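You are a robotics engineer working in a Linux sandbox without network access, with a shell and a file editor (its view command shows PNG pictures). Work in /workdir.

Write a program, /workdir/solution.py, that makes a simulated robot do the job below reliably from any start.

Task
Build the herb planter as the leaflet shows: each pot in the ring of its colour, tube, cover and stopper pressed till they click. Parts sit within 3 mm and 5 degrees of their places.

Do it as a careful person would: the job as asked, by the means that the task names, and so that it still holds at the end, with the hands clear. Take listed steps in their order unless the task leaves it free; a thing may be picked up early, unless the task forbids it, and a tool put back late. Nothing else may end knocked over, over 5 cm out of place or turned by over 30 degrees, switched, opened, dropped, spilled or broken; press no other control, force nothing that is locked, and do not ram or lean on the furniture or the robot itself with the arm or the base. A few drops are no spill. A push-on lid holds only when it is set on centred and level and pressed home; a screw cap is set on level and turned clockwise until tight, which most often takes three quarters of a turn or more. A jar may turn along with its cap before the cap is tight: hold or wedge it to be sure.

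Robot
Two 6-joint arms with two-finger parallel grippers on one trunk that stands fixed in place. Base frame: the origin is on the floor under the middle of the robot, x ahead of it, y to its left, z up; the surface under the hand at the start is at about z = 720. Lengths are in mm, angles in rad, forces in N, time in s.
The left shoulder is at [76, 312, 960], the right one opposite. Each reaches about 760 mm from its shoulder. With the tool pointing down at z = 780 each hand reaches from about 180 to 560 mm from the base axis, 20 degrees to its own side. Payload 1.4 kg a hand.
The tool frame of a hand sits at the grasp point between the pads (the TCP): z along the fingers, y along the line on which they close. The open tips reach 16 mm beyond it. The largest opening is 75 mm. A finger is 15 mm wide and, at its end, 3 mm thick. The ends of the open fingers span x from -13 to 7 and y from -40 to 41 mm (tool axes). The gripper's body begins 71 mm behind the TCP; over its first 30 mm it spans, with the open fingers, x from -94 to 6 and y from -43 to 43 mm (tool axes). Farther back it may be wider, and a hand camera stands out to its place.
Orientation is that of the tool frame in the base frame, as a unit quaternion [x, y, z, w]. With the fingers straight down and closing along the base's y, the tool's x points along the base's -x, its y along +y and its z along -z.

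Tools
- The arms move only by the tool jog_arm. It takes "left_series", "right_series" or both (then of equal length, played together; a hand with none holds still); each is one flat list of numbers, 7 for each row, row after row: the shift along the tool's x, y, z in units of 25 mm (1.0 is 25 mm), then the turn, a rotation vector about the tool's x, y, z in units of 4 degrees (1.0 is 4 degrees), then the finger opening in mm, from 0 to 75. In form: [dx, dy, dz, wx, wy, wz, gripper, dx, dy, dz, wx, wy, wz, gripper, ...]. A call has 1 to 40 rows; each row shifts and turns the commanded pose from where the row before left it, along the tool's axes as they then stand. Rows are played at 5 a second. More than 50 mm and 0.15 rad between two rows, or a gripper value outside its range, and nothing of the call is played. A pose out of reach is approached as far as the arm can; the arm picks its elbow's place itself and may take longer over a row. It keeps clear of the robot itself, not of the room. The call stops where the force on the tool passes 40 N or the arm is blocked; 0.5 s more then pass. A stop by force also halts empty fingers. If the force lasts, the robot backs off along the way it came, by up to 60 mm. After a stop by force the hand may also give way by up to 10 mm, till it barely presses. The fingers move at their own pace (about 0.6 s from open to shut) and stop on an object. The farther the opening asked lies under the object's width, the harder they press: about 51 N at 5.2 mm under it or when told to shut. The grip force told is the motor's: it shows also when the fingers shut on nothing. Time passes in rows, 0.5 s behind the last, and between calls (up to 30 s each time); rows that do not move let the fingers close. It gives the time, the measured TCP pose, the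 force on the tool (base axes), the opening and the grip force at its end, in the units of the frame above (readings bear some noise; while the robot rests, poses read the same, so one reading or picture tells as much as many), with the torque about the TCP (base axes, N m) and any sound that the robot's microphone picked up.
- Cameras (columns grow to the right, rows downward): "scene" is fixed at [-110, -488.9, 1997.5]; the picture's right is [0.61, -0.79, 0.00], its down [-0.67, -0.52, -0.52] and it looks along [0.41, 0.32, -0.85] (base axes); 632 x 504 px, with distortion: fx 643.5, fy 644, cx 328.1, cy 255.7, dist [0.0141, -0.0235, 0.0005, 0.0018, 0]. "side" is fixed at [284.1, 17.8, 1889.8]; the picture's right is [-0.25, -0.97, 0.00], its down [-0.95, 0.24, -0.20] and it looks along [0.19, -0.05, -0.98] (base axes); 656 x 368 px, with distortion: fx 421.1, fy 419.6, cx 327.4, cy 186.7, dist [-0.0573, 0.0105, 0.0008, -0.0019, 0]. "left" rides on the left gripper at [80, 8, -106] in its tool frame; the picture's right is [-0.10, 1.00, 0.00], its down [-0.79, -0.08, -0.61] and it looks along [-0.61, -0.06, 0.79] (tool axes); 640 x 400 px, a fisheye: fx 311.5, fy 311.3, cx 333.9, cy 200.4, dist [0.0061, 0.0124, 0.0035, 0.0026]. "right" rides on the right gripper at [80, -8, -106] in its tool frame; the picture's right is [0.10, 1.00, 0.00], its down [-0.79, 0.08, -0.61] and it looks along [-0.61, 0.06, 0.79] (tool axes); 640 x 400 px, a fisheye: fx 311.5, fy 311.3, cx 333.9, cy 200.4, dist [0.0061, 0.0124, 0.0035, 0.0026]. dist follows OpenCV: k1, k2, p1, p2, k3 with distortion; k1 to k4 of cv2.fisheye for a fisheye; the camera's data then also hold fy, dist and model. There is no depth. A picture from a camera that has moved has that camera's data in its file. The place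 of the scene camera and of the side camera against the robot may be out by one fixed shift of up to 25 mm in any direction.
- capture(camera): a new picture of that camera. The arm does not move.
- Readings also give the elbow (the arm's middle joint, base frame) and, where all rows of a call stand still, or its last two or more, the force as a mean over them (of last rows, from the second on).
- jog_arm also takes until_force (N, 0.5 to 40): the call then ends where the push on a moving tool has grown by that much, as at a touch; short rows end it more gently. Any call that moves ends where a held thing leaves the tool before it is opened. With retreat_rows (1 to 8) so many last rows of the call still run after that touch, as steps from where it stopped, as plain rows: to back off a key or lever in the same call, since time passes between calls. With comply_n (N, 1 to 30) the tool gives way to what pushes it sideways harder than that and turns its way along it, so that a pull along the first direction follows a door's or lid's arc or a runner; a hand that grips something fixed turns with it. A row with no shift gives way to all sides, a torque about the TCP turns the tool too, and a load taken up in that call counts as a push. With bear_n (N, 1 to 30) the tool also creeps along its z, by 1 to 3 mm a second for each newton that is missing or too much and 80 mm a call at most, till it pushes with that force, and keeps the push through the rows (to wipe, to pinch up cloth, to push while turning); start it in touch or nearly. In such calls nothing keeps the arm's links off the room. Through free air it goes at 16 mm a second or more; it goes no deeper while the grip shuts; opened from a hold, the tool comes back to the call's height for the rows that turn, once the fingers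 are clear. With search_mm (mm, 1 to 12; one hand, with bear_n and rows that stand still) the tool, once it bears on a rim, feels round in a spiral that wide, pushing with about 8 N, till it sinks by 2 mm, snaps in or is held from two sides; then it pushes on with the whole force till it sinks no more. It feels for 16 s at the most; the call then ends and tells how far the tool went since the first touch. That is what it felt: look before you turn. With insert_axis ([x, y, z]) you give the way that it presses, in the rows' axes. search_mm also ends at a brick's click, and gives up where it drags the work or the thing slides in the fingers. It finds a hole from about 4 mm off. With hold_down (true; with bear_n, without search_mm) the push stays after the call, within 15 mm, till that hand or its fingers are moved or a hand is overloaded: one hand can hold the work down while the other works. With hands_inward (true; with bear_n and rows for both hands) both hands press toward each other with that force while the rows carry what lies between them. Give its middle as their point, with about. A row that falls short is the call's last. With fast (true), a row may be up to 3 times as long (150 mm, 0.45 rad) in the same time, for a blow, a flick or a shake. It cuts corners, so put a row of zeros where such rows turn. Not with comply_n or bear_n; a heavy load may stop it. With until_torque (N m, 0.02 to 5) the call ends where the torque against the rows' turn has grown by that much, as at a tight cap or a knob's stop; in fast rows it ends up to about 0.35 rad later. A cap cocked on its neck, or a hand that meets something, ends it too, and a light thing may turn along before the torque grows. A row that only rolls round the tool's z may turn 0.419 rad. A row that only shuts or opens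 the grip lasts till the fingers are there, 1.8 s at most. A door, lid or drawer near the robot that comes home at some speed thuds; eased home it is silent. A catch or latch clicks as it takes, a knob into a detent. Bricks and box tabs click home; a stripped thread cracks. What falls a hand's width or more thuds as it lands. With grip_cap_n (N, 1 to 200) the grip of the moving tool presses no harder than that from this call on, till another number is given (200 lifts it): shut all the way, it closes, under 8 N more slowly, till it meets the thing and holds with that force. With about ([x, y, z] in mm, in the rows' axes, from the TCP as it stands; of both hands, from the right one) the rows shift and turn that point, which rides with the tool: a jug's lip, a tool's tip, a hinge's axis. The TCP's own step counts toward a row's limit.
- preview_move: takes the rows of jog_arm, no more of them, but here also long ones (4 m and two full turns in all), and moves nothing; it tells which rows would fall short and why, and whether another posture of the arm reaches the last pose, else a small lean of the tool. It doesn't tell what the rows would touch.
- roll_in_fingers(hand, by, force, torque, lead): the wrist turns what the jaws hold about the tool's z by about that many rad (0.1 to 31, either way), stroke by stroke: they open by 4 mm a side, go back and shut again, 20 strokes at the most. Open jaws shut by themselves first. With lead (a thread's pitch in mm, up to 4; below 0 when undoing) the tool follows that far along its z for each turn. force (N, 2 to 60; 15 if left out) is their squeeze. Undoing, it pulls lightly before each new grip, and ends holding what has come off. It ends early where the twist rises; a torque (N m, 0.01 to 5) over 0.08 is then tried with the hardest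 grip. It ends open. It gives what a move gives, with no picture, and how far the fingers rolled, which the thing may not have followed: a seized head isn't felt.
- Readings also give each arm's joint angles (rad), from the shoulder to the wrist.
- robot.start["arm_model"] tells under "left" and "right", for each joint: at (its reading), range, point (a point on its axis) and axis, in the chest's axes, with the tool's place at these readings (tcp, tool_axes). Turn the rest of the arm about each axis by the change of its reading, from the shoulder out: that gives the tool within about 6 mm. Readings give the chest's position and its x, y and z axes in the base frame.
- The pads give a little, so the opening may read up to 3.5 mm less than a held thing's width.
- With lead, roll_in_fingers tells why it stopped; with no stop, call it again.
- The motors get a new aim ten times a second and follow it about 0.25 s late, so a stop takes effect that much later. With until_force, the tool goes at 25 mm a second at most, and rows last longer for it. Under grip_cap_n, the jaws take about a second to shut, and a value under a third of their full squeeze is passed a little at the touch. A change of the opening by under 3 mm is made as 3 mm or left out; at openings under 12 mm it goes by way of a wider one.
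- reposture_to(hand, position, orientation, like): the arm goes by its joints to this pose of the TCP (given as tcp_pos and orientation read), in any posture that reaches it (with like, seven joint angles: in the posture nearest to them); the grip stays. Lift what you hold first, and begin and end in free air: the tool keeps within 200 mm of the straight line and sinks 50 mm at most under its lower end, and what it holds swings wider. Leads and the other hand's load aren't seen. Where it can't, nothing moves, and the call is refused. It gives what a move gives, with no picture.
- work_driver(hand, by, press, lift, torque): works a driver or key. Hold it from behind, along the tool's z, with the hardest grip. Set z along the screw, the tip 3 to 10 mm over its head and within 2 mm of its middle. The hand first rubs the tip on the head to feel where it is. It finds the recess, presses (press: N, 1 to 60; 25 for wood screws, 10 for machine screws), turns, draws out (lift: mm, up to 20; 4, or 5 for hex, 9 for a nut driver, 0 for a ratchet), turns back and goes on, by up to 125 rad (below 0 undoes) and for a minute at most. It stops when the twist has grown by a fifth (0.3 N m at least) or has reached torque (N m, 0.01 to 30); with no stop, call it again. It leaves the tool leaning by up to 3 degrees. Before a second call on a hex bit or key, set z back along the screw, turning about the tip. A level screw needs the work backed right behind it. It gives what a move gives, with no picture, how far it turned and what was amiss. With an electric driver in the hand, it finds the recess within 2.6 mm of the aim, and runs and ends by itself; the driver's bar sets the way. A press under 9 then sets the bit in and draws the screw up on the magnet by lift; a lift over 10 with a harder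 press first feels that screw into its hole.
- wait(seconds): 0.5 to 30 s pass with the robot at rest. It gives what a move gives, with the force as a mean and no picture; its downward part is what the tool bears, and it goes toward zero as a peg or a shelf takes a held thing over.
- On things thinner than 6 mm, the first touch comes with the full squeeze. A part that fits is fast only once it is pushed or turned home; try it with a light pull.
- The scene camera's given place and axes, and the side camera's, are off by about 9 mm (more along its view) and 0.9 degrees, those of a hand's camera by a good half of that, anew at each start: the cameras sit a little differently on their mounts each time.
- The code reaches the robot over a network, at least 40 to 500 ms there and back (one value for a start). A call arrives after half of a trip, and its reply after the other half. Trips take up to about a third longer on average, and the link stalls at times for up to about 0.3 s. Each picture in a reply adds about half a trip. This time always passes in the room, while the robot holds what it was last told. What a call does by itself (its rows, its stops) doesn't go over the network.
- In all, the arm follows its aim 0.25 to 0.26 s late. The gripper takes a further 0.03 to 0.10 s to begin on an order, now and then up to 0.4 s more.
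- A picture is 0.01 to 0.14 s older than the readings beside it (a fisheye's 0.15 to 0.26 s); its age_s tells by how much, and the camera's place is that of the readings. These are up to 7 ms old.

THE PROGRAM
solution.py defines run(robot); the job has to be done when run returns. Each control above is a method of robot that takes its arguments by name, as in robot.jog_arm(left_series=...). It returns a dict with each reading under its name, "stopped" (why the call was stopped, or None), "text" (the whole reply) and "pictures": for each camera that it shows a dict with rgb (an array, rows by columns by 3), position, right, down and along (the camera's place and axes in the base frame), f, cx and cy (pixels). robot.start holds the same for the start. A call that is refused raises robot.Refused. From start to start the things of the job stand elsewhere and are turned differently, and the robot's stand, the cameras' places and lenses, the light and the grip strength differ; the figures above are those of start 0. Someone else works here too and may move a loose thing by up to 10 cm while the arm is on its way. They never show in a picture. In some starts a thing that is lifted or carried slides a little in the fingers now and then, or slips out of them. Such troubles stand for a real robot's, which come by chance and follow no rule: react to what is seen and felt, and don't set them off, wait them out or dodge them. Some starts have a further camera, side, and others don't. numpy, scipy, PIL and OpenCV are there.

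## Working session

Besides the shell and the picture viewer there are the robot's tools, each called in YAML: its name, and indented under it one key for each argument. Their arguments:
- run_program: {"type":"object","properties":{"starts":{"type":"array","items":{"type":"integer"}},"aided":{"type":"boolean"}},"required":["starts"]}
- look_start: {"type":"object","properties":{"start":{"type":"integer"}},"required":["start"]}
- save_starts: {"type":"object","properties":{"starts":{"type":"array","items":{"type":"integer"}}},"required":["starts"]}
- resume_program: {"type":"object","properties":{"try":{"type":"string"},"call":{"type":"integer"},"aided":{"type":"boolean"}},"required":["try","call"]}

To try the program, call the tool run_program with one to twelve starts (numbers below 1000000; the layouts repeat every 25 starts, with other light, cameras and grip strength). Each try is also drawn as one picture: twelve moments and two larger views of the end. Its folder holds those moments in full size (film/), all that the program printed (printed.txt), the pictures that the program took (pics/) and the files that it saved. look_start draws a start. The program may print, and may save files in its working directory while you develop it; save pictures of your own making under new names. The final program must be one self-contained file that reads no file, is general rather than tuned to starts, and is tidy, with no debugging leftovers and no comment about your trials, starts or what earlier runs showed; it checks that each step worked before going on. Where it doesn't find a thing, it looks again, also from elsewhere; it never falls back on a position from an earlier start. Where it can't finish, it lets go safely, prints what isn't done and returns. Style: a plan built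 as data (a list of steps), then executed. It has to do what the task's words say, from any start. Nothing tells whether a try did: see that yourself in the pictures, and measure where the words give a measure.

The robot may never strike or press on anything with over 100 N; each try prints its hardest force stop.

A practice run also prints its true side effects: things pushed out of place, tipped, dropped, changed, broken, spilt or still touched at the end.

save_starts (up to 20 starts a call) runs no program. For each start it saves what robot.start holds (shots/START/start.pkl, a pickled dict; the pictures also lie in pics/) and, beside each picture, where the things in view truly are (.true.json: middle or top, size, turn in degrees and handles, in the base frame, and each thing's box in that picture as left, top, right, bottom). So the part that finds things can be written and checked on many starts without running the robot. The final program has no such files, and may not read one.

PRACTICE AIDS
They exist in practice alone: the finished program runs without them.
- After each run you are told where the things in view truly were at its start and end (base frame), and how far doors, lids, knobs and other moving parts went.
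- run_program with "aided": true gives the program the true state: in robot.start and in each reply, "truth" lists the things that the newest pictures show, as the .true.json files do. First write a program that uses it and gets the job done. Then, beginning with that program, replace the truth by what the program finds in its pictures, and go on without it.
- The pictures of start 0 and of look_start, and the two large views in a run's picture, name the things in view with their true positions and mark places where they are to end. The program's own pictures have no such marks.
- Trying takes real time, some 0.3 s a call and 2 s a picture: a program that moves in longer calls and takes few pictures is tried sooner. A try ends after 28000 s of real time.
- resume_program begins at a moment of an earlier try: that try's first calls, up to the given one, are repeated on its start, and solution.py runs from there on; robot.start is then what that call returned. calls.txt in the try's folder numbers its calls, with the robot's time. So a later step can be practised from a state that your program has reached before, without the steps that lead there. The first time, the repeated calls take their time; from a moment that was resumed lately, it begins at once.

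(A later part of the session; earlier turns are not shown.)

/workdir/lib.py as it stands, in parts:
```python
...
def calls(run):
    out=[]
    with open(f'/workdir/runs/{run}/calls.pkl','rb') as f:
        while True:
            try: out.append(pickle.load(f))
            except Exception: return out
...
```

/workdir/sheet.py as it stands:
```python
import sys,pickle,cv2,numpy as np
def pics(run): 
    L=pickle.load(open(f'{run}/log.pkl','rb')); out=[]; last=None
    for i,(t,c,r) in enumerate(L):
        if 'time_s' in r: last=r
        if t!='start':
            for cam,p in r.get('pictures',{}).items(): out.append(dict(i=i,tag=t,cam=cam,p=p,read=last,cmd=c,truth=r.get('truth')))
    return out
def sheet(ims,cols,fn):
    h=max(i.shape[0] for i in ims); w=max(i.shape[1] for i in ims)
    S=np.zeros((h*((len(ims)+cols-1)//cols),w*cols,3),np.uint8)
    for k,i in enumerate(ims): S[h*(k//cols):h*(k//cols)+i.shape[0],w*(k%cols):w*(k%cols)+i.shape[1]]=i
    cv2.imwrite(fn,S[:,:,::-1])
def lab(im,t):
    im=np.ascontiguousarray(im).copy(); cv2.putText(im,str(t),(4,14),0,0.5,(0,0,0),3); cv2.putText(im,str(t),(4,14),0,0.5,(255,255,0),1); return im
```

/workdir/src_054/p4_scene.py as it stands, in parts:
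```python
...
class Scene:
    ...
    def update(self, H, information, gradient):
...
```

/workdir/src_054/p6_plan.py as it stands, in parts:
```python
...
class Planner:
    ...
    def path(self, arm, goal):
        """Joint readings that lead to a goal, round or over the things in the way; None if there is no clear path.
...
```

```bash
cd /workdir; ls runs/055_start105/pics/*.png | xargs -n1 basename | tr '\n' ' '; echo; cat pv.py; cat runs/055_start105/pics/$(ls runs/055_start105/pics | grep json | sed -n 60p); cat src/p5_arm.py
```

```text
000_left.png 000_right.png 000_scene.png 000_side.png 006_right.png 011_right.png 016_right.png 021_right.png 026_right.png 031_left.png 036_left.png 041_left.png 046_left.png 051_left.png 058_right.png 063_right.png 068_right.png 071_right.png 076_right.png 089_left.png 094_left.png 100_right.png 105_right.png 109_right.png 112_right.png 121_right.png 126_right.png 131_right.png 135_right.png 136_left.png 152_right.png 153_left.png 156_right.png 157_left.png 165_right.png 166_left.png 172_left.png 176_left.png 181_left.png 184_left.png 193_left.png 197_left.png 201_left.png 206_left.png 207_right.png 212_left.png 213_right.png 216_left.png 217_right.png 227_left.png 228_right.png 233_left.png 234_right.png 239_right.png 243_right.png 248_right.png 251_right.png 261_right.png 266_right.png 270_right.png 274_left.png 279_left.png 286_left.png 295_left.png 299_left.png 303_left.png 304_right.png 310_left.png 311_right.png 317_left.png 318_right.png 330_left.png 331_right.png 334_left.png 335_right.png 355_left.png 360_left.png 366_right.png 370_right.png 374_right.png 377_right.png 383_right.png 388_right.png 392_right.png 396_right.png 397_left.png 404_right.png 405_left.png 409_right.png 410_left.png 416_right.png 421_right.png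 427_left.png 431_left.png 436_right.png 440_right.png 444_right.png 448_right.png 460_right.png 464_right.png 468_right.png 473_right.png 483_right.png 487_right.png 491_right.png 495_right.png 500_right.png 508_right.png 512_right.png 516_right.png 522_right.png 523_left.png 532_right.png 533_left.png 536_right.png 537_left.png 548_right.png 549_left.png 566_left.png 570_left.png 574_left.png 579_left.png 583_left.png 586_left.png 596_left.png 602_left.png 606_left.png 611_left.png 614_left.png 620_left.png 623_left.png 626_left.png 631_left.png 635_left.png 639_left.png 643_left.png 647_left.png 651_left.png 655_left.png 659_left.png 663_left.png 668_left.png 671_left.png 674_left.png 679_left.png 684_left.png 688_left.png 692_left.png 695_left.png 703_left.png 707_left.png 711_left.png 714_left.png 724_left.png 727_left.png 732_left.png 737_left.png 741_left.png 745_left.png 749_left.png 753_left.png 759_right.png 763_right.png 767_right.png 771_right.png 
# pv.py RUN FROM TO [hand] : the program's pictures as a sheet
from lib import *
import sys
C=calls(sys.argv[1]); ims=[lab(np.clip(255*(r['pictures'][a['camera']]['rgb']/255)**.8,0,255).astype(np.uint8),'%d %s'%(i,a['camera'])) for i,(k,a,r) in enumerate(C) if k=='capture' and int(sys.argv[2])<=i<=int(sys.argv[3]) and a['camera'].startswith((sys.argv[4:] or [''])[0])]
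ims=[ims[i] for i in np.unique(np.linspace(0,len(ims)-1,min(9,len(ims))).astype(int))]
sheet(ims,3,'v/a.jpg')
{"position": [360.6, -49.0, 863.1], "right": [-0.9948, -0.0242, -0.0989], "down": [-0.0815, -0.3928, 0.916], "along": [-0.061, 0.9193, 0.3888], "f": 311.5, "cx": 333.9, "cy": 200.4, "fy": 311.3, "dist": [0.0061, 0.0124, 0.0035, 0.0026], "model": "fisheye", "age_s": 0.221}# ------------------------------------------------------------------------------------------ moving the arms

STIFFNESS = np.array([80.0, 80.0, 80.0, 10.0, 10.0, 10.0]) * 1000
FRICTION_LAG = np.array([0.33, 1.25, 0.85, 0.8, 0.62, 0.6]) * DEG
ALL_JOINTS, SIDEWAYS_JOINTS = np.ones(6, bool), np.array([1, 0, 0, 0, 1, 1], bool)


class Trouble(Exception):
    """A step did not go as planned; it may be tried again."""


def succeeds(action, *arguments):
    with suppress(Trouble):
        action(*arguments)
        return True
    return False


class Driver:
    """Commands the arms joint by joint, through the robot's rows of tool steps, and keeps the scene's readings."""

    def __init__(self, robot, scene):
        self.robot, self.scene = robot, scene
        self.reply, self.resting = None, True
        self.pressed = None  # the body that a click would come from
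        self.balks = {"the other arm": 0, "the robot's body": 0}  # how often the robot has found an arm too near these
        self.leads = {arm: np.array([FRICTION_LAG, -FRICTION_LAG]) for arm in scene.arms}
        self.read(robot.start)
        for arm in scene.arms:
            arm.command, arm.grip = arm.joints, float(np.clip(arm.opening, 0, 75))

    def read(self, reply):
        self.reply = reply
        for what in self.balks:
            self.balks[what] += "meet " + what in reply.get("text", "")
        if self.pressed and any(sound in str(reply.get("heard")) for sound in ("snap", "click")):
            self.pressed.locked = True
        if reply.get("heard") or reply.get("stopped"):
            trace("heard/stopped", reply.get("heard"), reply.get("stopped"))
        self.restore()
        for arm in self.scene.arms:
            if arm.name + " hand" in (reply.get("stopped") or ""):
                arm.command = arm.joints

    def restore(self):
        for arm in self.scene.arms:
            self.scene.follow(arm, joints_from_reading(arm.side, self.reply[arm.name + "_joint angles"]))
            arm.opening = float(self.reply[arm.name + "_gripper_width"])

    def rest(self):
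        """Wait till the arms have come to a stand."""
        for _ in range(0 if self.resting else 3):
            before = np.array([arm.joints for arm in self.scene.arms])
            self.read(self.robot.wait(seconds=0.6))
            if np.abs(before - [arm.joints for arm in self.scene.arms]).max() < 0.3 * DEG:
                break
        self.resting = True

    def look(self, arm):
        self.restore()
        self.rest()
        return Picture(self.robot.capture(camera=arm.name)["pictures"][arm.name], arm)

    def send(self, arm, aims, speed=36.0, **options):
        """Command a sequence of joint angles, each in as few rows as the speed (mm a row) allows."""
        path, self.resting = [arm.command], False
        for aim in aims:
            aim, start = np.clip(aim, JOINT_LOW + 0.02, JOINT_HIGH - 0.02), path[-1]
            for count in itertools.count(1):
                points = [start + (aim - start) * i / count for i in range(count + 1)]
                poses = [forward(arm.side, q) for q in points]
                steps = np.array([untwist(inv(a) @ b) for a, b in zip(poses, poses[1:])])
                if max(norm(steps[:, :3]).max() / speed, norm(steps[:, 3:]).max() / min(0.14, speed / 200)) <= 1:
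                    break
            path += points[1:]
        for first in range(0, len(path) - 1, 40):
            poses = [forward(arm.side, q) for q in path[first:first + 41]]
            rows = [np.r_[untwist(inv(a) @ b) / np.repeat([25, 4 * DEG], 3), arm.grip] for a, b in zip(poses, poses[1:])]
            self.read(self.robot.jog_arm(**{arm.name + "_series": np.ravel(rows).tolist()}, **options))
            arm.command = path[min(first + 40, len(path) - 1)]
            if self.reply["stopped"] or "out of reach" in self.reply["text"]:
                self.resume(arm)
                return False
        return True

    def must_send(self, arm, aims, speed=36.0):
        if not self.send(arm, aims, speed):
            raise Trouble(f"the {arm.name} arm was stopped on its way")

    def resume(self, arm):
        """After a call that ended early, command the arm to stay where it is."""
        reply, name = self.reply, arm.name
        try:
            self.read(self.robot.reposture_to(hand=name, position=list(reply[name + "_tcp_pos"]),
                                              orientation=list(reply[name + "_orientation"]),
                                              like=[float(a) for a in reading_from_joints(arm.side, arm.joints)]))
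        except self.robot.Refused:
            pass
        arm.command = joints_from_reading(arm.side, reply[name + "_joint angles"])

    def lead(self, arm, motion):
        """The angles by which commands must lie ahead of joints that move in the given directions."""
        forth, back = self.leads[arm]
        return (forth + back) / 2 + (forth - back) / 2 * np.clip(motion / (0.15 * DEG), -1, 1)

    def travel(self, arm, aims, speed=36.0, pause=0):
        """Pass through joint readings, leading each joint by the angle that its friction holds it back."""
        commands = [aim + self.lead(arm, aim - last) for last, aim in zip([arm.joints, *aims], aims)]
        self.must_send(arm, commands + commands[-1:] * pause, speed)

    def straight(self, arm, start, end, speed=12.0):
        """Move the tool along a line."""
        step = untwist(inv(start) @ end)
        count = int(max(norm(step[:3]) / speed, norm(step[3:]) * 200 / speed)) + 1
        aims = arm.reading_for(np.array([start @ twist(step * (i + 1) / count) for i in range(count)]))
        aims = aims[joint_margin(aims) > 0]
        if len(aims):
            self.travel(arm, list(aims), speed + 15, pause=1)

    def settle(self, arm, target, way, points, tolerance, tries=4, joints=ALL_JOINTS):
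        """Bring points of the tool to their places by short run-ups from one side, learning each joint's lead."""
        goal = arm.reading_for(target)
        run_up = goal - arm.reading_for(pose(-8 * way) @ target)
        if np.isnan(run_up).any():
            raise Trouble(f"the {arm.name} arm cannot reach")
        sign = np.where(run_up >= -0.05 * DEG, 1, -1)
        run_up = sign * np.clip(np.abs(run_up), 0.7 * DEG, 3 * DEG)
        moving, side = ALL_JOINTS, ((sign < 0) * 1, np.arange(6))
        for _ in range(tries):
            back, lead = goal - run_up + self.lead(arm, -sign), self.lead(arm, sign)
            aims = [back, back, goal - run_up / 2 + lead, goal + lead, goal + lead]
            self.must_send(arm, [np.where(moving, aim, arm.command) for aim in aims])
            self.rest()
            error = goal - arm.joints
            lead = lead + 0.55 * np.clip(error, -DEG, DEG) * moving
            self.leads[arm][side] = np.clip(lead, sign * FRICTION_LAG - 1.2 * DEG, sign * FRICTION_LAG + 1.2 * DEG)
            miss = apply(target, points) - apply(forward(arm.side, goal - error * joints + arm.correction), points)
            trace("settle", arm.name, np.degrees(error), miss.ravel()[:3])
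            if norm(miss - 0.5 * np.multiply.outer(miss @ way, way)).max() < tolerance and np.abs(error * joints).max() < 0.8 * DEG:
                break
            moving = joints & (np.abs(error) > np.array([0.06, 0.13, 0.15, 0.15, 0.12, 0.2]) * DEG)

    def plunge(self, arm, target, above, below):
        """Come straight down through a pose in one smooth move.  The sideways joints stay as they were lined up."""
        aims = arm.reading_for(np.array([shift(z=z) @ target for z in np.linspace(above, -below, int(above + below) // 6)]))
        if np.isnan(aims).any():
            raise Trouble(f"the {arm.name} arm cannot reach")
        motion = aims[-1] - aims[0]
        commands = [aims[0] + self.lead(arm, -motion)] * 2 + [aim + self.lead(arm, motion) for aim in [*aims, aims[-1]]]
        self.must_send(arm, [np.where(SIDEWAYS_JOINTS, arm.command, command) for command in commands])
        self.rest()

    def push(self, arm, target, force=(0, 0, 0), point=(0, 0, 0)):
        """Command a pose plus the joint deflections that give a force (base axes) at a point of the tool."""
        wrench = np.r_[force, np.cross(apply(arm.tool, point), force)]
        aim = arm.reading_for(target) + joint_twists(arm.side, arm.joints).T @ wrench / STIFFNESS
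        if np.isnan(aim).any():
            raise Trouble(f"the {arm.name} arm cannot reach")
        self.travel(arm, [aim], speed=8, pause=1)
        self.rest()

    def relax(self, arm):
        """Let the arm stay where it is without pushing or pulling."""
        self.send(arm, [arm.joints + self.lead(arm, 0)], speed=12)

    def set_grip(self, arm, opening, force=200.0):
        arm.grip = float(np.clip(opening, 0, 75))
        self.send(arm, [arm.command] * (7 if force < 200 else 4), grip_cap_n=force)
```

```bash
cd /workdir && export OMP_NUM_THREADS=1 && cat > pq.py <<'E'
# pq.py RUN FROM TO [hand]: pictures of a final-build run by call number
import sys,glob,os,numpy as np
from PIL import Image
from lib import *
d='runs/'+sys.argv[1]
caps=[int(l.split()[0]) for l in open(d+'/calls.txt') if 'capture' in l]
pics=[p for p in sorted(glob.glob(d+'/pics/*.png'),key=lambda p:int(os.path.basename(p).split('_')[0])) if not os.path.basename(p).startswith('000')]
assert len(caps)==len(pics),(len(caps),len(pics))
sel=[(c,p) for c,p in zip(caps,pics) if int(sys.argv[2])<=c<=int(sys.argv[3]) and (sys.argv[4:] or [''])[0] in p]
print([(c,os.path.basename(p)) for c,p in sel])
ims=[lab(np.array(Image.open(p).convert('RGB')),'%d %s'%(c,os.path.basename(p))) for c,p in sel]
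ims=[ims[i] for i in np.unique(np.linspace(0,len(ims)-1,min(12,len(ims))).astype(int))]
sheet(ims,3,'v/a.jpg')
E
python pq.py 055_start105 270 345; sed -n 270,345p runs/055_start105/calls.txt | awk '{printf "%s:%s(%s) ",$1,$4,$2}'
```

```text
[(273, '310_left.png'), (274, '311_right.png'), (280, '317_left.png'), (281, '318_right.png'), (292, '330_left.png'), (293, '331_right.png'), (296, '334_left.png'), (297, '335_right.png'), (316, '355_left.png'), (321, '360_left.png'), (326, '366_right.png'), (330, '370_right.png'), (334, '374_right.png'), (337, '377_right.png'), (343, '383_right.png')]
270:wait(429.4) 271:jog_arm(431.5) 272:wait(432.8) 273:capture(433.0) 274:capture(433.4) 275:jog_arm(435.2) 276:jog_arm(436.9) 277:wait(438.2) 278:jog_arm(440.4) 279:wait(441.7) 280:capture(441.9) 281:capture(442.3) 282:jog_arm(444.1) 283:jog_arm(445.9) 284:wait(447.4) 285:wait(448.6) 286:jog_arm(450.4) 287:wait(451.7) 288:jog_arm(453.4) 289:wait(454.7) 290:jog_arm(456.8) 291:wait(458.1) 292:capture(458.3) 293:capture(458.8) 294:jog_arm(460.4) 295:wait(461.6) 296:capture(461.9) 297:capture(462.3) 298:jog_arm(466.5) 299:jog_arm(468.3) 300:wait(469.6) 301:wait(470.9) 302:jog_arm(472.4) 303:wait(473.7) 304:jog_arm(475.0) 305:wait(476.4) 306:jog_arm(477.5) 307:wait(478.8) 308:jog_arm(480.3) 309:wait(481.6) 310:jog_arm(483.1) 311:wait(484.4) 312:jog_arm(485.9) 313:wait(487.2) 314:jog_arm(489.9) 315:wait(491.2) 316:capture(491.4) 317:jog_arm(492.6) 318:jog_arm(494.3) 319:jog_arm(496.2) 320:wait(497.5) 321:capture(497.7) 322:jog_arm(501.3) 323:jog_arm(503.9) 324:wait(505.2) 325:wait(506.5) 326:capture(506.8) 327:jog_arm(509.8) 328:wait(511.1) 329:wait(512.4) 330:capture(512.6) 331:jog_arm(515.3) 332:wait(516.6) 333:wait(517.9) 334:capture(518.1) 335:jog_arm(519.8) 336:wait(521.1) 337:capture(521.3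) 338:jog_arm(522.8) 339:jog_arm(524.5) 340:wait(525.8) 341:jog_arm(527.5) 342:wait(528.8) 343:capture(529.0) 344:jog_arm(530.9) 345:jog_arm(533.0) 
```

View /workdir/v/a.jpg

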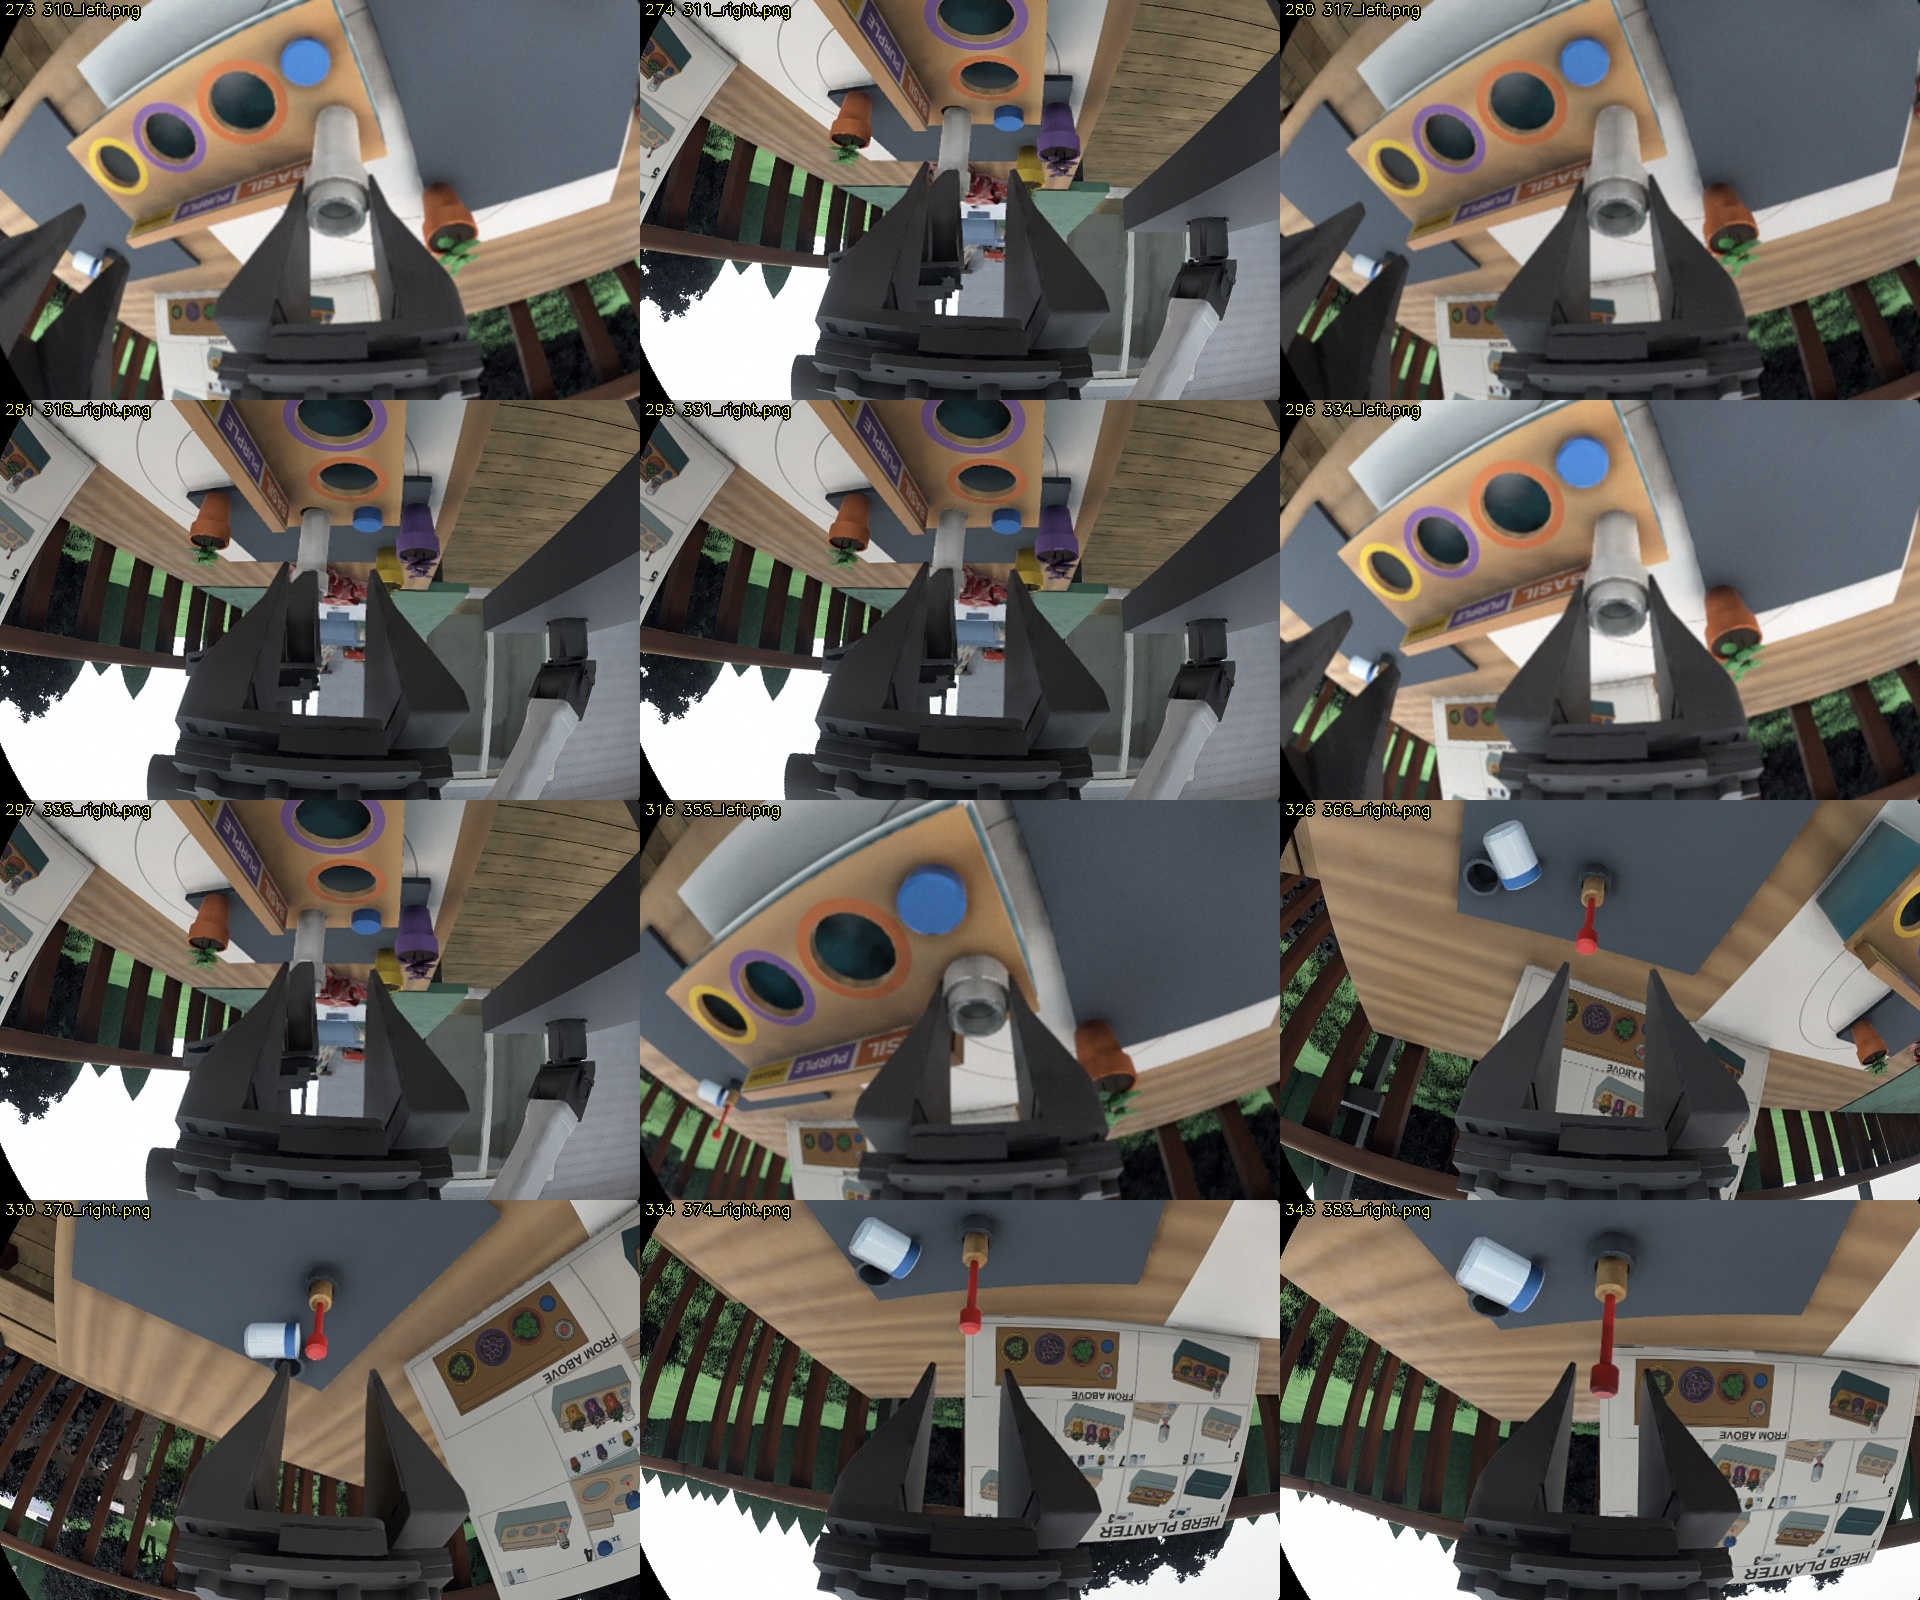

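```bash
cd /workdir && cat > solution.py <<'E'
def run(robot):
    r=robot.start
    print({k:r.get(k) for k in ('heard','stopped','left_force','left_torque','right_force','right_torque','left_tcp_pos','right_tcp_pos','left_gripper_width')})
    T={}
    for c in ('left','right','scene'):
        q=robot.capture(camera=c)
        T.update({t['name']:(t['centre'],t['tilt']) for t in q.get('truth') or []})
    print({n:t for n,t in T.items() if n in ('planter deck','gauge tube','gauge cover','filler stopper','level float','teal planter')})
E
```

```text
(no output)
```

resume_program:
  try: "runs/055_start105"
  call: 312
  aided: true

```text
start 105: the program ran to its end; ended at 487 s after 3 calls; force stops 0; side effects: pl deck is still touched; pl tube is still touched; picture: runs/057_start105/film.png
truly, at the start (base frame, mm): teal planter middle [546.0, -6.0, 755.0], turned -84.0 degrees; planter deck middle [368.0, -274.0, 751.0], turned -93.0 degrees; basil pot middle [568.0, 169.0, 778.0], turned 94.0 degrees; purple basil pot middle [309.0, 219.0, 777.0], turned 119.0 degrees; oregano pot middle [347.0, 360.0, 776.0], turned -122.0 degrees; level float middle [516.0, -329.0, 779.0], turned -89.0 degrees; gauge tube middle [616.0, -408.0, 740.0], turned -87.0 degrees; gauge cover middle [509.0, -402.0, 747.0], turned -55.0 degrees; filler stopper middle [539.0, 369.0, 741.0], turned -150.0 degrees; planter parts board middle [436.0, -321.0, 734.0], turned -89.0 degrees; herb pot board middle [455.0, 290.0, 725.0], turned -90.0 degrees
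truly, at the end (base frame, mm): teal planter middle [390.0, 10.0, 755.0], turned -91.0 degrees; planter deck middle [391.0, 9.0, 804.0], turned -91.0 degrees; basil pot middle [568.0, 169.0, 778.0], turned 94.0 degrees; purple basil pot middle [309.0, 219.0, 777.0], turned 119.0 degrees; oregano pot middle [347.0, 360.0, 776.0], turned -122.0 degrees; level float middle [516.0, -329.0, 779.0], turned -89.0 degrees; gauge tube middle [414.0, 109.0, 781.0], turned 17.0 degrees; gauge cover middle [509.0, -402.0, 747.0], turned -55.0 degrees; filler stopper middle [364.0, 110.0, 800.0], turned -105.0 degrees; herb pot board middle [455.0, 290.0, 725.0], turned -90.0 degrees; planter parts board middle [436.0, -321.0, 734.0], turned -89.0 degrees; planter leaflet middle [769.0, -168.0, 853.0], turned -96.0 degrees
{'heard': None, 'stopped': None, 'left_force': [-1.2, 0.2, 21.0], 'left_torque': [-0.07, -0.03, -0.04], 'right_force': [-0.8, -0.1, -0.8], 'right_torque': [0.05, -0.05, 0.05], 'left_tcp_pos': [413.1, 105.4, 813.7], 'right_tcp_pos': [270.1, -422.1, 968.6], 'left_gripper_width': 29.7}
{'teal planter': ([390.0, 10.0, 755.0], 0), 'planter deck': ([391.0, 9.0, 804.0], 0), 'level float': ([516.0, -329.0, 779.0], 0), 'gauge tube': ([414.0, 109.0, 781.0], 0), 'gauge cover': ([509.0, -402.0, 747.0], 90), 'filler stopper': ([364.0, 110.0, 800.0], 0)}
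```

resume_program:
  try: "runs/055_start105"
  call: 321
  aided: true

```text
start 105: the program ran to its end; ended at 499 s after 3 calls; force stops 0; side effects: none; picture: runs/058_start105/film.png
truly, at the start (base frame, mm): teal planter middle [546.0, -6.0, 755.0], turned -84.0 degrees; planter deck middle [368.0, -274.0, 751.0], turned -93.0 degrees; basil pot middle [568.0, 169.0, 778.0], turned 94.0 degrees; purple basil pot middle [309.0, 219.0, 777.0], turned 119.0 degrees; oregano pot middle [347.0, 360.0, 776.0], turned -122.0 degrees; level float middle [516.0, -329.0, 779.0], turned -89.0 degrees; gauge tube middle [616.0, -408.0, 740.0], turned -87.0 degrees; gauge cover middle [509.0, -402.0, 747.0], turned -55.0 degrees; filler stopper middle [539.0, 369.0, 741.0], turned -150.0 degrees; planter parts board middle [436.0, -321.0, 734.0], turned -89.0 degrees; herb pot board middle [455.0, 290.0, 725.0], turned -90.0 degrees
truly, at the end (base frame, mm): teal planter middle [390.0, 10.0, 755.0], turned -91.0 degrees; planter deck middle [391.0, 9.0, 803.0], turned -91.0 degrees; basil pot middle [568.0, 169.0, 778.0], turned 94.0 degrees; purple basil pot middle [309.0, 219.0, 777.0], turned 119.0 degrees; oregano pot middle [347.0, 360.0, 776.0], turned -122.0 degrees; level float middle [516.0, -329.0, 779.0], turned -89.0 degrees; gauge tube middle [414.0, 109.0, 781.0], turned 17.0 degrees; gauge cover middle [509.0, -402.0, 747.0], turned -55.0 degrees; filler stopper middle [364.0, 110.0, 800.0], turned -105.0 degrees; herb pot board middle [455.0, 290.0, 725.0], turned -90.0 degrees; planter parts board middle [436.0, -321.0, 734.0], turned -89.0 degrees
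{'heard': None, 'stopped': None, 'left_force': [0.0, -0.4, -2.0], 'left_torque': [-0.01, -0.04, -0.01], 'right_force': [-0.3, -0.3, -1.3], 'right_torque': [0.03, -0.06, 0.01], 'left_tcp_pos': [406.1, 108.4, 868.2], 'right_tcp_pos': [270.3, -422.6, 969.6], 'left_gripper_width': 51.7}
{'teal planter': ([390.0, 10.0, 755.0], 0), 'planter deck': ([391.0, 9.0, 803.0], 0), 'level float': ([516.0, -329.0, 779.0], 0), 'gauge tube': ([414.0, 109.0, 781.0], 0), 'gauge cover': ([509.0, -402.0, 747.0], 90), 'filler stopper': ([364.0, 110.0, 800.0], 0)}
```

```bash
cd /workdir && cp final_055.py solution.py
```

```text
(no output)
```

```bash
cd /workdir && cat > t_moment.py <<'E'
def run(robot):
    r=robot.start
    print({k:r.get(k) for k in ('heard','stopped','left_force','left_torque','left_tcp_pos','left_orientation','left_gripper_width')})
    print(r['text'][:200])
    T={}
    for c in ('left',):
        q=robot.capture(camera=c)
        T.update({t['name']:(t['centre'],t['tilt']) for t in q.get('truth') or []})
    print({n:t for n,t in T.items() if n in ('planter deck','gauge tube','filler stopper','teal planter')})
E
cp t_moment.py solution.py
```

```text
(no output)
```

resume_program:
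  try: "runs/055_start105"
  call: 314
  aided: true

```text
start 105: the program ran to its end; ended at 490 s after 1 calls; force stops 0; side effects: pl tube is still touched; picture: runs/059_start105/film.png
truly, at the start (base frame, mm): teal planter middle [546.0, -6.0, 755.0], turned -84.0 degrees; planter deck middle [368.0, -274.0, 751.0], turned -93.0 degrees; basil pot middle [568.0, 169.0, 778.0], turned 94.0 degrees; purple basil pot middle [309.0, 219.0, 777.0], turned 119.0 degrees; oregano pot middle [347.0, 360.0, 776.0], turned -122.0 degrees; level float middle [516.0, -329.0, 779.0], turned -89.0 degrees; gauge tube middle [616.0, -408.0, 740.0], turned -87.0 degrees; gauge cover middle [509.0, -402.0, 747.0], turned -55.0 degrees; filler stopper middle [539.0, 369.0, 741.0], turned -150.0 degrees; planter parts board middle [436.0, -321.0, 734.0], turned -89.0 degrees; herb pot board middle [455.0, 290.0, 725.0], turned -90.0 degrees
truly, at the end (base frame, mm): teal planter middle [390.0, 10.0, 755.0], turned -91.0 degrees; planter deck middle [391.0, 9.0, 803.0], turned -91.0 degrees; basil pot middle [568.0, 169.0, 778.0], turned 94.0 degrees; purple basil pot middle [309.0, 219.0, 777.0], turned 119.0 degrees; oregano pot middle [347.0, 360.0, 776.0], turned -122.0 degrees; level float middle [516.0, -329.0, 779.0], turned -89.0 degrees; gauge tube middle [413.0, 109.0, 782.0], turned 17.0 degrees; gauge cover middle [509.0, -402.0, 747.0], turned -55.0 degrees; filler stopper middle [364.0, 110.0, 800.0], turned -105.0 degrees; herb pot board middle [455.0, 290.0, 725.0], turned -90.0 degrees; planter parts board middle [436.0, -321.0, 734.0], turned -89.0 degrees; planter leaflet middle [769.0, -168.0, 853.0], turned -96.0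 degrees
{'heard': 'pop', 'stopped': None, 'left_force': [-2.6, 1.0, -1.2], 'left_torque': [-0.03, -0.02, 0.0], 'left_tcp_pos': [413.6, 105.2, 818.3], 'left_orientation': [0.119, 0.991, -0.002, 0.064], 'left_gripper_width': 29.7}
time_s: 489.9
left_tcp_pos: [413.6, 105.2, 818.3]
left_orientation: [0.119, 0.991, -0.002, 0.064]
left_force: [-2.6, 1.0, -1.2]
left_torque: [-0.03, -0.02, 0.0]
left_gripper_width: 29.7
left_grip_forc
{'teal planter': ([390.0, 10.0, 755.0], 0), 'planter deck': ([391.0, 9.0, 803.0], 0), 'gauge tube': ([413.0, 109.0, 782.0], 0), 'filler stopper': ([364.0, 110.0, 800.0], 0)}
```

resume_program:
  try: "runs/055_start105"
  call: 310
  aided: true

```text
start 105: the program ran to its end; ended at 483 s after 1 calls; force stops 0; side effects: pl deck is still touched; pl tube is still touched; picture: runs/060_start105/film.png
truly, at the start (base frame, mm): teal planter middle [546.0, -6.0, 755.0], turned -84.0 degrees; planter deck middle [368.0, -274.0, 751.0], turned -93.0 degrees; basil pot middle [568.0, 169.0, 778.0], turned 94.0 degrees; purple basil pot middle [309.0, 219.0, 777.0], turned 119.0 degrees; oregano pot middle [347.0, 360.0, 776.0], turned -122.0 degrees; level float middle [516.0, -329.0, 779.0], turned -89.0 degrees; gauge tube middle [616.0, -408.0, 740.0], turned -87.0 degrees; gauge cover middle [509.0, -402.0, 747.0], turned -55.0 degrees; filler stopper middle [539.0, 369.0, 741.0], turned -150.0 degrees; planter parts board middle [436.0, -321.0, 734.0], turned -89.0 degrees; herb pot board middle [455.0, 290.0, 725.0], turned -90.0 degrees
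truly, at the end (base frame, mm): teal planter middle [390.0, 10.0, 755.0], turned -91.0 degrees; planter deck middle [391.0, 9.0, 803.0], turned -91.0 degrees; basil pot middle [568.0, 169.0, 778.0], turned 94.0 degrees; purple basil pot middle [309.0, 219.0, 777.0], turned 119.0 degrees; oregano pot middle [347.0, 360.0, 776.0], turned -122.0 degrees; level float middle [516.0, -329.0, 779.0], turned -89.0 degrees; gauge tube middle [414.0, 109.0, 781.0], turned 17.0 degrees; gauge cover middle [509.0, -402.0, 747.0], turned -55.0 degrees; filler stopper middle [364.0, 110.0, 800.0], turned -105.0 degrees; herb pot board middle [455.0, 290.0, 725.0], turned -90.0 degrees; planter parts board middle [436.0, -321.0, 734.0], turned -89.0 degrees; planter leaflet middle [769.0, -168.0, 853.0], turned -96.0 degrees
{'heard': None, 'stopped': None, 'left_force': [-0.2, -1.2, 17.8], 'left_torque': [0.0, 0.0, -0.05], 'left_tcp_pos': [413.5, 105.5, 814.6], 'left_orientation': [0.117, 0.991, -0.001, 0.064], 'left_gripper_width': 29.7}
time_s: 483.1
left_tcp_pos: [413.5, 105.5, 814.6]
left_orientation: [0.117, 0.991, -0.001, 0.064]
left_force: [-0.2, -1.2, 17.8]
left_torque: [0.0, 0.0, -0.05]
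left_gripper_width: 29.7
left_grip_force
{'teal planter': ([390.0, 10.0, 755.0], 0), 'planter deck': ([391.0, 9.0, 803.0], 0), 'gauge tube': ([414.0, 109.0, 781.0], 0), 'filler stopper': ([364.0, 110.0, 800.0], 0)}
```

```bash
cd /workdir && cp final_055.py solution.py; cat src/p7_hands.py
```

```text
# ------------------------------------------------------------------------------------ looking, taking, letting go

# Places (x, y, z), headings and leans (degrees) from which the left camera sees its half of the table.
SURVEY = (((300, 300, 930), 0, -10), ((420, 220, 900), -80, 0), ((420, 380, 900), 80, 0), ((450, 300, 890), 0, 10),
          ((330, 130, 920), -35, 0))
WIDER_SURVEY = (((520, 150, 930), -110, 10), ((560, 330, 940), 20, 35), ((380, 480, 930), 120, 0), ((400, 40, 960), 30, 5),
                ((260, 200, 930), -100, 0), ((520, 60, 960), -30, 40))
PICK_WAYS = (backed_off(55), raised(60))


class Hands:
    """What the two arms can do with any thing."""

    def __init__(self, robot, bodies):
        self.arms = [Arm("right"), Arm("left")]
        self.scene = Scene(self.arms, bodies)
        self.driver = Driver(robot, self.scene)
        self.planner = Planner(self.scene, self.driver.balks)
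        self.grasps, self.squeezes, self.failures = {}, {}, []
        self.picture = self.taker = None

    def other(self, arm):
        return self.arms[arm is self.arms[0]]

    def path(self, arm, tool):
        goal = arm.reading_for(tool)
        return self.planner.path(arm, goal) if joint_margin(goal) > 0.02 else None

    def move(self, arm, tool):
        path = self.path(arm, tool)
        if path is None:
            raise Trouble(f"the {arm.name} arm has no clear path")
        self.driver.travel(arm, path)

    def park(self, arm):
        home = station(arm, *HOME)
        if norm(arm.tool[:3, 3] - home[:3, 3]) > 40:
            self.move(arm, home)

    def untangle(self):
        """Take both hands home.  One that is held back, as by the other arm, edges outward by some way that is left."""
        balks = dict(self.driver.balks)
        for arm in self.arms * 3:
            if not succeeds(self.park, arm):
                any(succeeds(self.move, arm, pose(50 * way) @ arm.tool) for way in unit(box((0, 1, -1), (arm.side,), (0, 1))))
        self.driver.balks.update(balks)

    # ---- looking

    def observe(self, arm, *wanted):
        """Take a picture and follow all that it shows; tells how well the first wanted thing is seen, from 0 to 1."""
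        self.picture = picture = self.driver.look(arm)
        marks = {}
        for body in sorted((body for body in self.scene.known() if not body.fixed), key=lambda body: body not in wanted):
            marks[body] = self.scene.track(picture, body)
            if marks[body] is not None:
                body.misses = 0 if marks[body] else body.misses + 1
        for body in list(marks):
            if body.locked and marks[body]:
                body.parent.misses, marks[body.parent] = 0, marks.get(body.parent) or marks[body]
        trace("observe", arm.name, {b.name: m and round(float(m), 2) for b, m in marks.items() if m is not None or b in wanted})
        return marks.get(wanted[0]) or 0

    def sweep(self, arm, stations):
        self.park(self.other(arm))
        arm.grip = arm.grip if arm in self.grasps else 75.0
        pictures = []
        for place in stations:
            path = self.path(arm, station(arm, *place))
            if path:
                self.driver.travel(arm, path)
                pictures.append(self.driver.look(arm))
        return pictures

    def search(self, pictures, body, area=AREA, rests=None, seat=None):
        """Look for a body in some pictures; first at its seat, if that is given as a parent and a pose in it."""
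        score = seat and self.scene.confirm(pictures, body, *seat) or self.scene.search(pictures, body, area, rests)
        self.driver.restore()
        body.misses *= not score
        trace("search", body.name, score, score and self.scene.where(body)[:3, 2:].T.ravel())
        return score

    def view(self, arm, body, point, distance, used, others=None, slant=0):
        """Bring a camera to where it sees a point of a body well; False if there is no such place."""
        others = [self.other(arm).tool] if others is None else others
        path = self.planner.path_to_view(arm, point, distance, used, body, others, slant)
        if path:
            self.driver.travel(arm, path)
        return bool(path)

    def locate(self, body):
        """Make sure of a thing's pose from several sides; if it isn't there, look round for it in ever wider circles."""
        arms, pictures, marks, score = sorted(self.arms, key=lambda arm: arm in self.grasps), [], [], 0
        if body.placed:
            centre, slant = apply(self.scene.where(body), body.shape.centre), 15 * (body.round and not body.rolls)
            arms.sort(key=lambda arm: -arm.side * centre[1] + 2000 * (arm in self.grasps) - 900 * (arm is self.taker))
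            self.taker = None
            for arm in arms:
                used = []
                if len(marks) < 3:
                    self.park(self.other(arm))
                while len(marks) < 3 and self.view(arm, body, centre, 170 + body.shape.radius / 2, used, slant=slant):
                    used.append(arm.tool)
                    mark = self.observe(arm, body)
                    marks.append(mark * (mark > FOUND or not (body.round and body.parent)))
                    pictures.append(self.picture)
                    if sum(mark > (SURE if body.round and not body.parent else 0) for mark in marks) == 2:
                        return
            if body.parent and any(marks):
                body.misses = 0
                return
            score = self.search(pictures, body, centre[:2, None] + [-150, 150])
        for stations, arm in itertools.product((SURVEY, WIDER_SURVEY), arms):
            if score < (CONVINCING if body.round else 0.2):
                pictures += self.sweep(arm, stations)
                score = self.search(pictures, body)
        if not score and not (any(marks) and not body.misses):
            raise Trouble(f"the {body.name} is not to be seen")

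    # ---- taking

    def choices(self, arm, body, where, grasps, ways, without=(), needed=1.0):
        """The grasps, in all their spins, that an arm can use on a body at a pose; the best first."""
        if body.round and abs(where[2, 2]) < 0.7:
            where = where @ turn(Z, np.arctan2(where[2, 1], where[2, 0]))
        spins = SPINS if body.round else np.eye(4)[None]
        obstacles = self.planner.obstacles(arm, [body, self.other(arm), *without])
        found = []
        for grasp in grasps:
            tools = where @ spins @ grasp.tool
            tools = tools[np.abs(tools[:, 2, 1]) < 0.72]
            if len(tools):
                ratings = self.planner.rate(arm, tools, grasp.opening, obstacles, ways, needed)
                found += [Choice(rating - grasp.cost - 2 * abs(tool[2, 1]), arm, grasp, tool)
                          for rating, tool in zip(ratings, tools) if rating > -np.inf]
        return sorted(found, key=lambda choice: -choice.rating)

    def pick_choices(self, arm, body, grasps, without=()):
        """How a body can be picked up: with the fingers wide open or, where there is no room for that, less so."""
        where = self.scene.where(body)
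        cramped = narrowed(shallower(grasps, 2.5), 8, 1.5) if abs(where[2, 2]) < 0.7 else []
        choices = self.choices(arm, body, where, grasps + narrowed(grasps, 10, 0.9) + cramped, PICK_WAYS, without)
        return [choice._replace(rating=choice.rating - self.setback(body, choice)) for choice in choices]

    def setback(self, body, choice):
        """How much less a choice is liked because the arm has failed more than once there, all the more if from that side."""
        centre = apply(self.scene.where(body), body.shape.centre)
        weights = [1 + (angle_between(choice.tool[:3, 0], failed.tool[:3, 0]) < 25 * DEG) for failed, place in self.failures
                   if failed.arm is choice.arm and norm(place - centre) < 20]
        return 0.8 * sum(weights[1:])

    def place_choices(self, arm, body, where, rise, grasps=None):
        """How a body can be brought down to a pose: by some grasps, or as it is held now."""
        if grasps is None:
            held = self.grasps[arm]._replace(tool=inv(body.local))
            return self.choices(arm, body, where, narrowed([held], 6), (backed_off(20), raised(rise - 5)), needed=-0.5)
        return self.choices(arm, body, where, narrowed(grasps, 7), (backed_off(35), raised(rise + 5)), needed=2.0)

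    def approach(self, body, choice):
        """Bring the open fingers round a body by sight."""
        arm, grasp, scene, driver = choice.arm, choice.grasp, self.scene, self.driver
        planned = choice.tool @ inv(grasp.tool)

        def target():
            now = scene.where(body)
            if norm(now[:3, 3] - planned[:3, 3]) > 25 or angle_between(now[:3, 2], planned[:3, 2]) > 20 * DEG:
                raise Trouble(f"the {body.name} has moved")
            return (spun_like(now, planned) if body.round else now) @ grasp.tool

        arm.grip, self.taker = grasp.opening, arm
        self.move(arm, target() @ shift(z=-55))
        if not self.observe(arm, body):
            raise Trouble(f"the {body.name} is not before the fingers")
        driver.straight(arm, arm.tool, target() @ shift(z=-28))
        if not self.observe(arm, body) and body.misses:
            raise Trouble(f"the {body.name} is not before the fingers")
        room = self.planner.room(target()[None], grasp.opening, self.planner.obstacles(arm, [body]), floor=False)[0]
        # Lining up takes some room sideways; where there is little, it is done before the fingers reach the body.
        aloof = 22 * (body.parent in self.arms or min(room, (grasp.opening - grasp.width) / 2) < 6.5)
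        lag = np.zeros(3)
        for _ in range(3):
            driver.straight(arm, arm.tool, target() @ shift(z=-8 - aloof))
            driver.settle(arm, target() @ shift(z=-aloof), target()[:3, 2], PAD, 1.6)
            if aloof:
                driver.straight(arm, arm.tool, target() @ pose(lag), speed=8)
                driver.rest()
                short = apply(inv(arm.tool) @ target(), PAD) - PAD
                trace("descent", short)
                if short[2] > 10:
                    driver.straight(arm, arm.tool, arm.tool @ shift(z=-35))
                    raise Trouble(f"the fingers do not get round the {body.name}")
                lag += 0.6 * np.clip(short, -4, 4)
            if not self.observe(arm, body) and body.misses:
                raise Trouble(f"the {body.name} is not between the fingers")
            miss = apply(inv(arm.tool) @ target(), PAD) - PAD
            trace("take miss", body.name, miss, aloof, "room %.1f" % room)
            if np.all(np.abs(miss) < (2, 2.5, 2)):
                break
        self.taker = None

    def take(self, body, choice, squeeze):
        """Go to a body and close the fingers on it."""
        arm, grasp, scene, driver = choice.arm, choice.grasp, self.scene, self.driver
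        self.failures.append((choice, apply(scene.where(body), body.shape.centre)))  # till the grip holds
        self.approach(body, choice)
        driver.set_grip(arm, 0, squeeze)
        trace("gripped", arm.opening, driver.reply[arm.name + "_grip_force"])
        # From the other hand, a grip any wider than the body would be one on that hand's fingertips.
        widest = grasp.width if body.parent in self.arms else (grasp.width + grasp.opening) / 2
        if not max(1.5, grasp.width - 5) < arm.opening < widest:
            driver.set_grip(arm, grasp.opening)
            raise Trouble(f"the grip on the {body.name} failed")
        self.failures.pop()
        scene.attach(body, arm, (1, 3, 1), (4, 2, 4))
        scene.expect(body, inv(grasp.tool), PAD, (30, 0.3, 30), (1.5, 60, 1.5))
        self.grasps[arm], self.squeezes[body] = grasp, squeeze

    def lift(self, arm, mm):
        self.driver.straight(arm, arm.tool, shift(z=mm) @ arm.tool)

    def holds(self, arm):
        return arm in self.grasps and arm.opening > max(1.5, self.grasps[arm].width - 7)

    def check_hold(self, arm, body, *others):
        """Look at a body in the fingers, where it may have slid."""
        self.scene.loosen(body, body.freedom(1))
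        seen = self.observe(arm, body, *others)
        trace("in hand", body.name, seen, untwist(self.grasps[arm].tool @ (spun_like(body.local, inv(self.grasps[arm].tool)) if body.round else body.local)))
        if not self.holds(arm):
            raise Trouble(f"the {body.name} has left the fingers")
        return seen

    def hand_over(self, body, grasps):
        """Pass a held body to the other hand, which takes it by one of the grasps; False if they cannot meet."""
        giver = body.parent
        taker = self.other(giver)
        held = self.grasps[giver]._replace(tool=inv(body.local))
        found = self.planner.meeting(body, giver, held, taker, grasps)
        if found is None:
            return False
        _, offer, choice = found
        trace("meeting", found[0], offer[:3].T.ravel(), choice.tool[:3].T.ravel())
        self.park(taker)
        self.move(giver, offer)
        self.check_hold(giver, body)
        try:
            self.take(body, choice._replace(tool=giver.tool @ inv(offer) @ choice.tool), self.squeezes[body])
        except Trouble:
            self.planner.fumbles[body] += 1
            self.scene.loosen(body, body.freedom(5))
            raise
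        self.release(giver, body, (12,))
        self.park(giver)
        self.check_hold(taker, body)
        return True

    # ---- letting go

    def release(self, arm, body, slacks=(20, 13, 7)):
        """Open the fingers as far as there is room and draw them back."""
        width, obstacles = self.grasps.pop(arm).width, self.planner.obstacles(arm, [body])
        slack = next((slack for slack in slacks if self.planner.room(arm.tool[None], width + slack, obstacles)[0] > 2), slacks[-1])
        self.driver.relax(arm)
        self.driver.set_grip(arm, width + slack)
        self.scene.strain(arm)
        self.driver.straight(arm, arm.tool, arm.tool @ shift(z=-50))

    def set_down(self, arm, body, where):
        """Lower a held body till it rests at about the given pose."""
        planned = self.place_choices(arm, body, where, 45)
        if not planned:
            raise Trouble(f"the {body.name} cannot be set down there")
        where = planned[0].tool @ body.local

        def tool(height):
            return shift(z=height) @ where @ inv(body.local)

        self.move(arm, tool(45))
        self.check_hold(arm, body)
        self.driver.straight(arm, arm.tool, tool(12))
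        self.driver.straight(arm, tool(12), tool(-5), speed=5)
        self.driver.rest()
        self.scene.lay(body, where, 5)
        self.release(arm, body)

    def free_spots(self, body, attitude, near, keep_clear=()):
        """Poses in which a body with an attitude rests clear of all else on the table or a board, the nearest first."""
        scene = self.scene
        attitude = pose(-apply(attitude, body.shape.centre)) @ attitude
        points = apply(attitude, body.shape.points)
        obstacles = [(other.shape, scene.where(other)) for other in scene.known()
                     if other is not body and "board" not in other.name] + list(keep_clear)
        spots = box(np.arange(self.planner.front + 45, 590, 15), np.arange(-500, 340, 15), (0,))
        for spot in spots[np.argsort(norm(spots[:, :2] - near[:2]))]:
            support = scene.ground(spot + frustum(0, 32, 0, 0, 8))[0]
            if np.ptp(support) == 0 and scene.ground(points + spot)[0].max() <= support[0] < TABLE + 20:
                where = pose(spot + Z * (support[0] - points[:, 2].min())) @ attitude
                if self.planner.gaps(where[None], body.shape.points, obstacles, False)[0] > (25 if body.round else 8):
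                    yield where

    def resting_places(self, arm, body, keep_clear):
        """Poses in which a hand can leave what it holds, each with the tool's: upright ones first, unless it topples easily."""
        near, rests = np.array([400, 260 * arm.side]), body.shape.rests
        for rest, yaws in rests[::-1] if body.shape.topples else rests:
            spots = [itertools.islice(self.free_spots(body, turn(Z, yaw) @ rest, near, keep_clear), 0, 240, 12)
                     for yaw in sorted(yaws[::1 + len(yaws) // 12], key=np.sin) if rest[2, 2] > -0.9]
            for where in itertools.chain.from_iterable(itertools.zip_longest(*spots)):
                if where is not None:
                    yield from ((where, choice.tool) for choice in self.place_choices(arm, body, where, 45)[:1])

    def put_down(self, arm, keep_clear=(), wanted=None):
        """Set what a hand holds down on a free spot; if possible so that an arm can take it again by a grasp wanted for it."""
        body = self.planner.carried(arm)[0]

        def awkwardness(place):
            picks = [choice for taker, grasps in (wanted or {}).items()
                     for choice in self.choices(taker, body, place[0], grasps, PICK_WAYS)]
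            return max(0, min((-choice.rating for choice in picks), default=9))

        self.park(self.other(arm))
        for where, tool in sorted(itertools.islice(self.resting_places(arm, body, keep_clear), 30), key=awkwardness):
            if self.path(arm, shift(z=45) @ tool):
                self.set_down(arm, body, where)
                return
        raise Trouble(f"there is no place to put the {body.name} down")

    def note_loss(self, arm, body):
        """A body has fallen out of a hand; it will be looked for below it."""
        scene = self.scene
        del self.grasps[arm]
        where = scene.where(body)
        point = apply(where, body.shape.centre)
        rest = spun_like(body.shape.rests[0][0], where)
        scene.lay(body, pose((*point[:2], scene.ground(point[None])[0][0])) @ rest, 10)
        body.misses = 1
        self.driver.set_grip(arm, 30)
```

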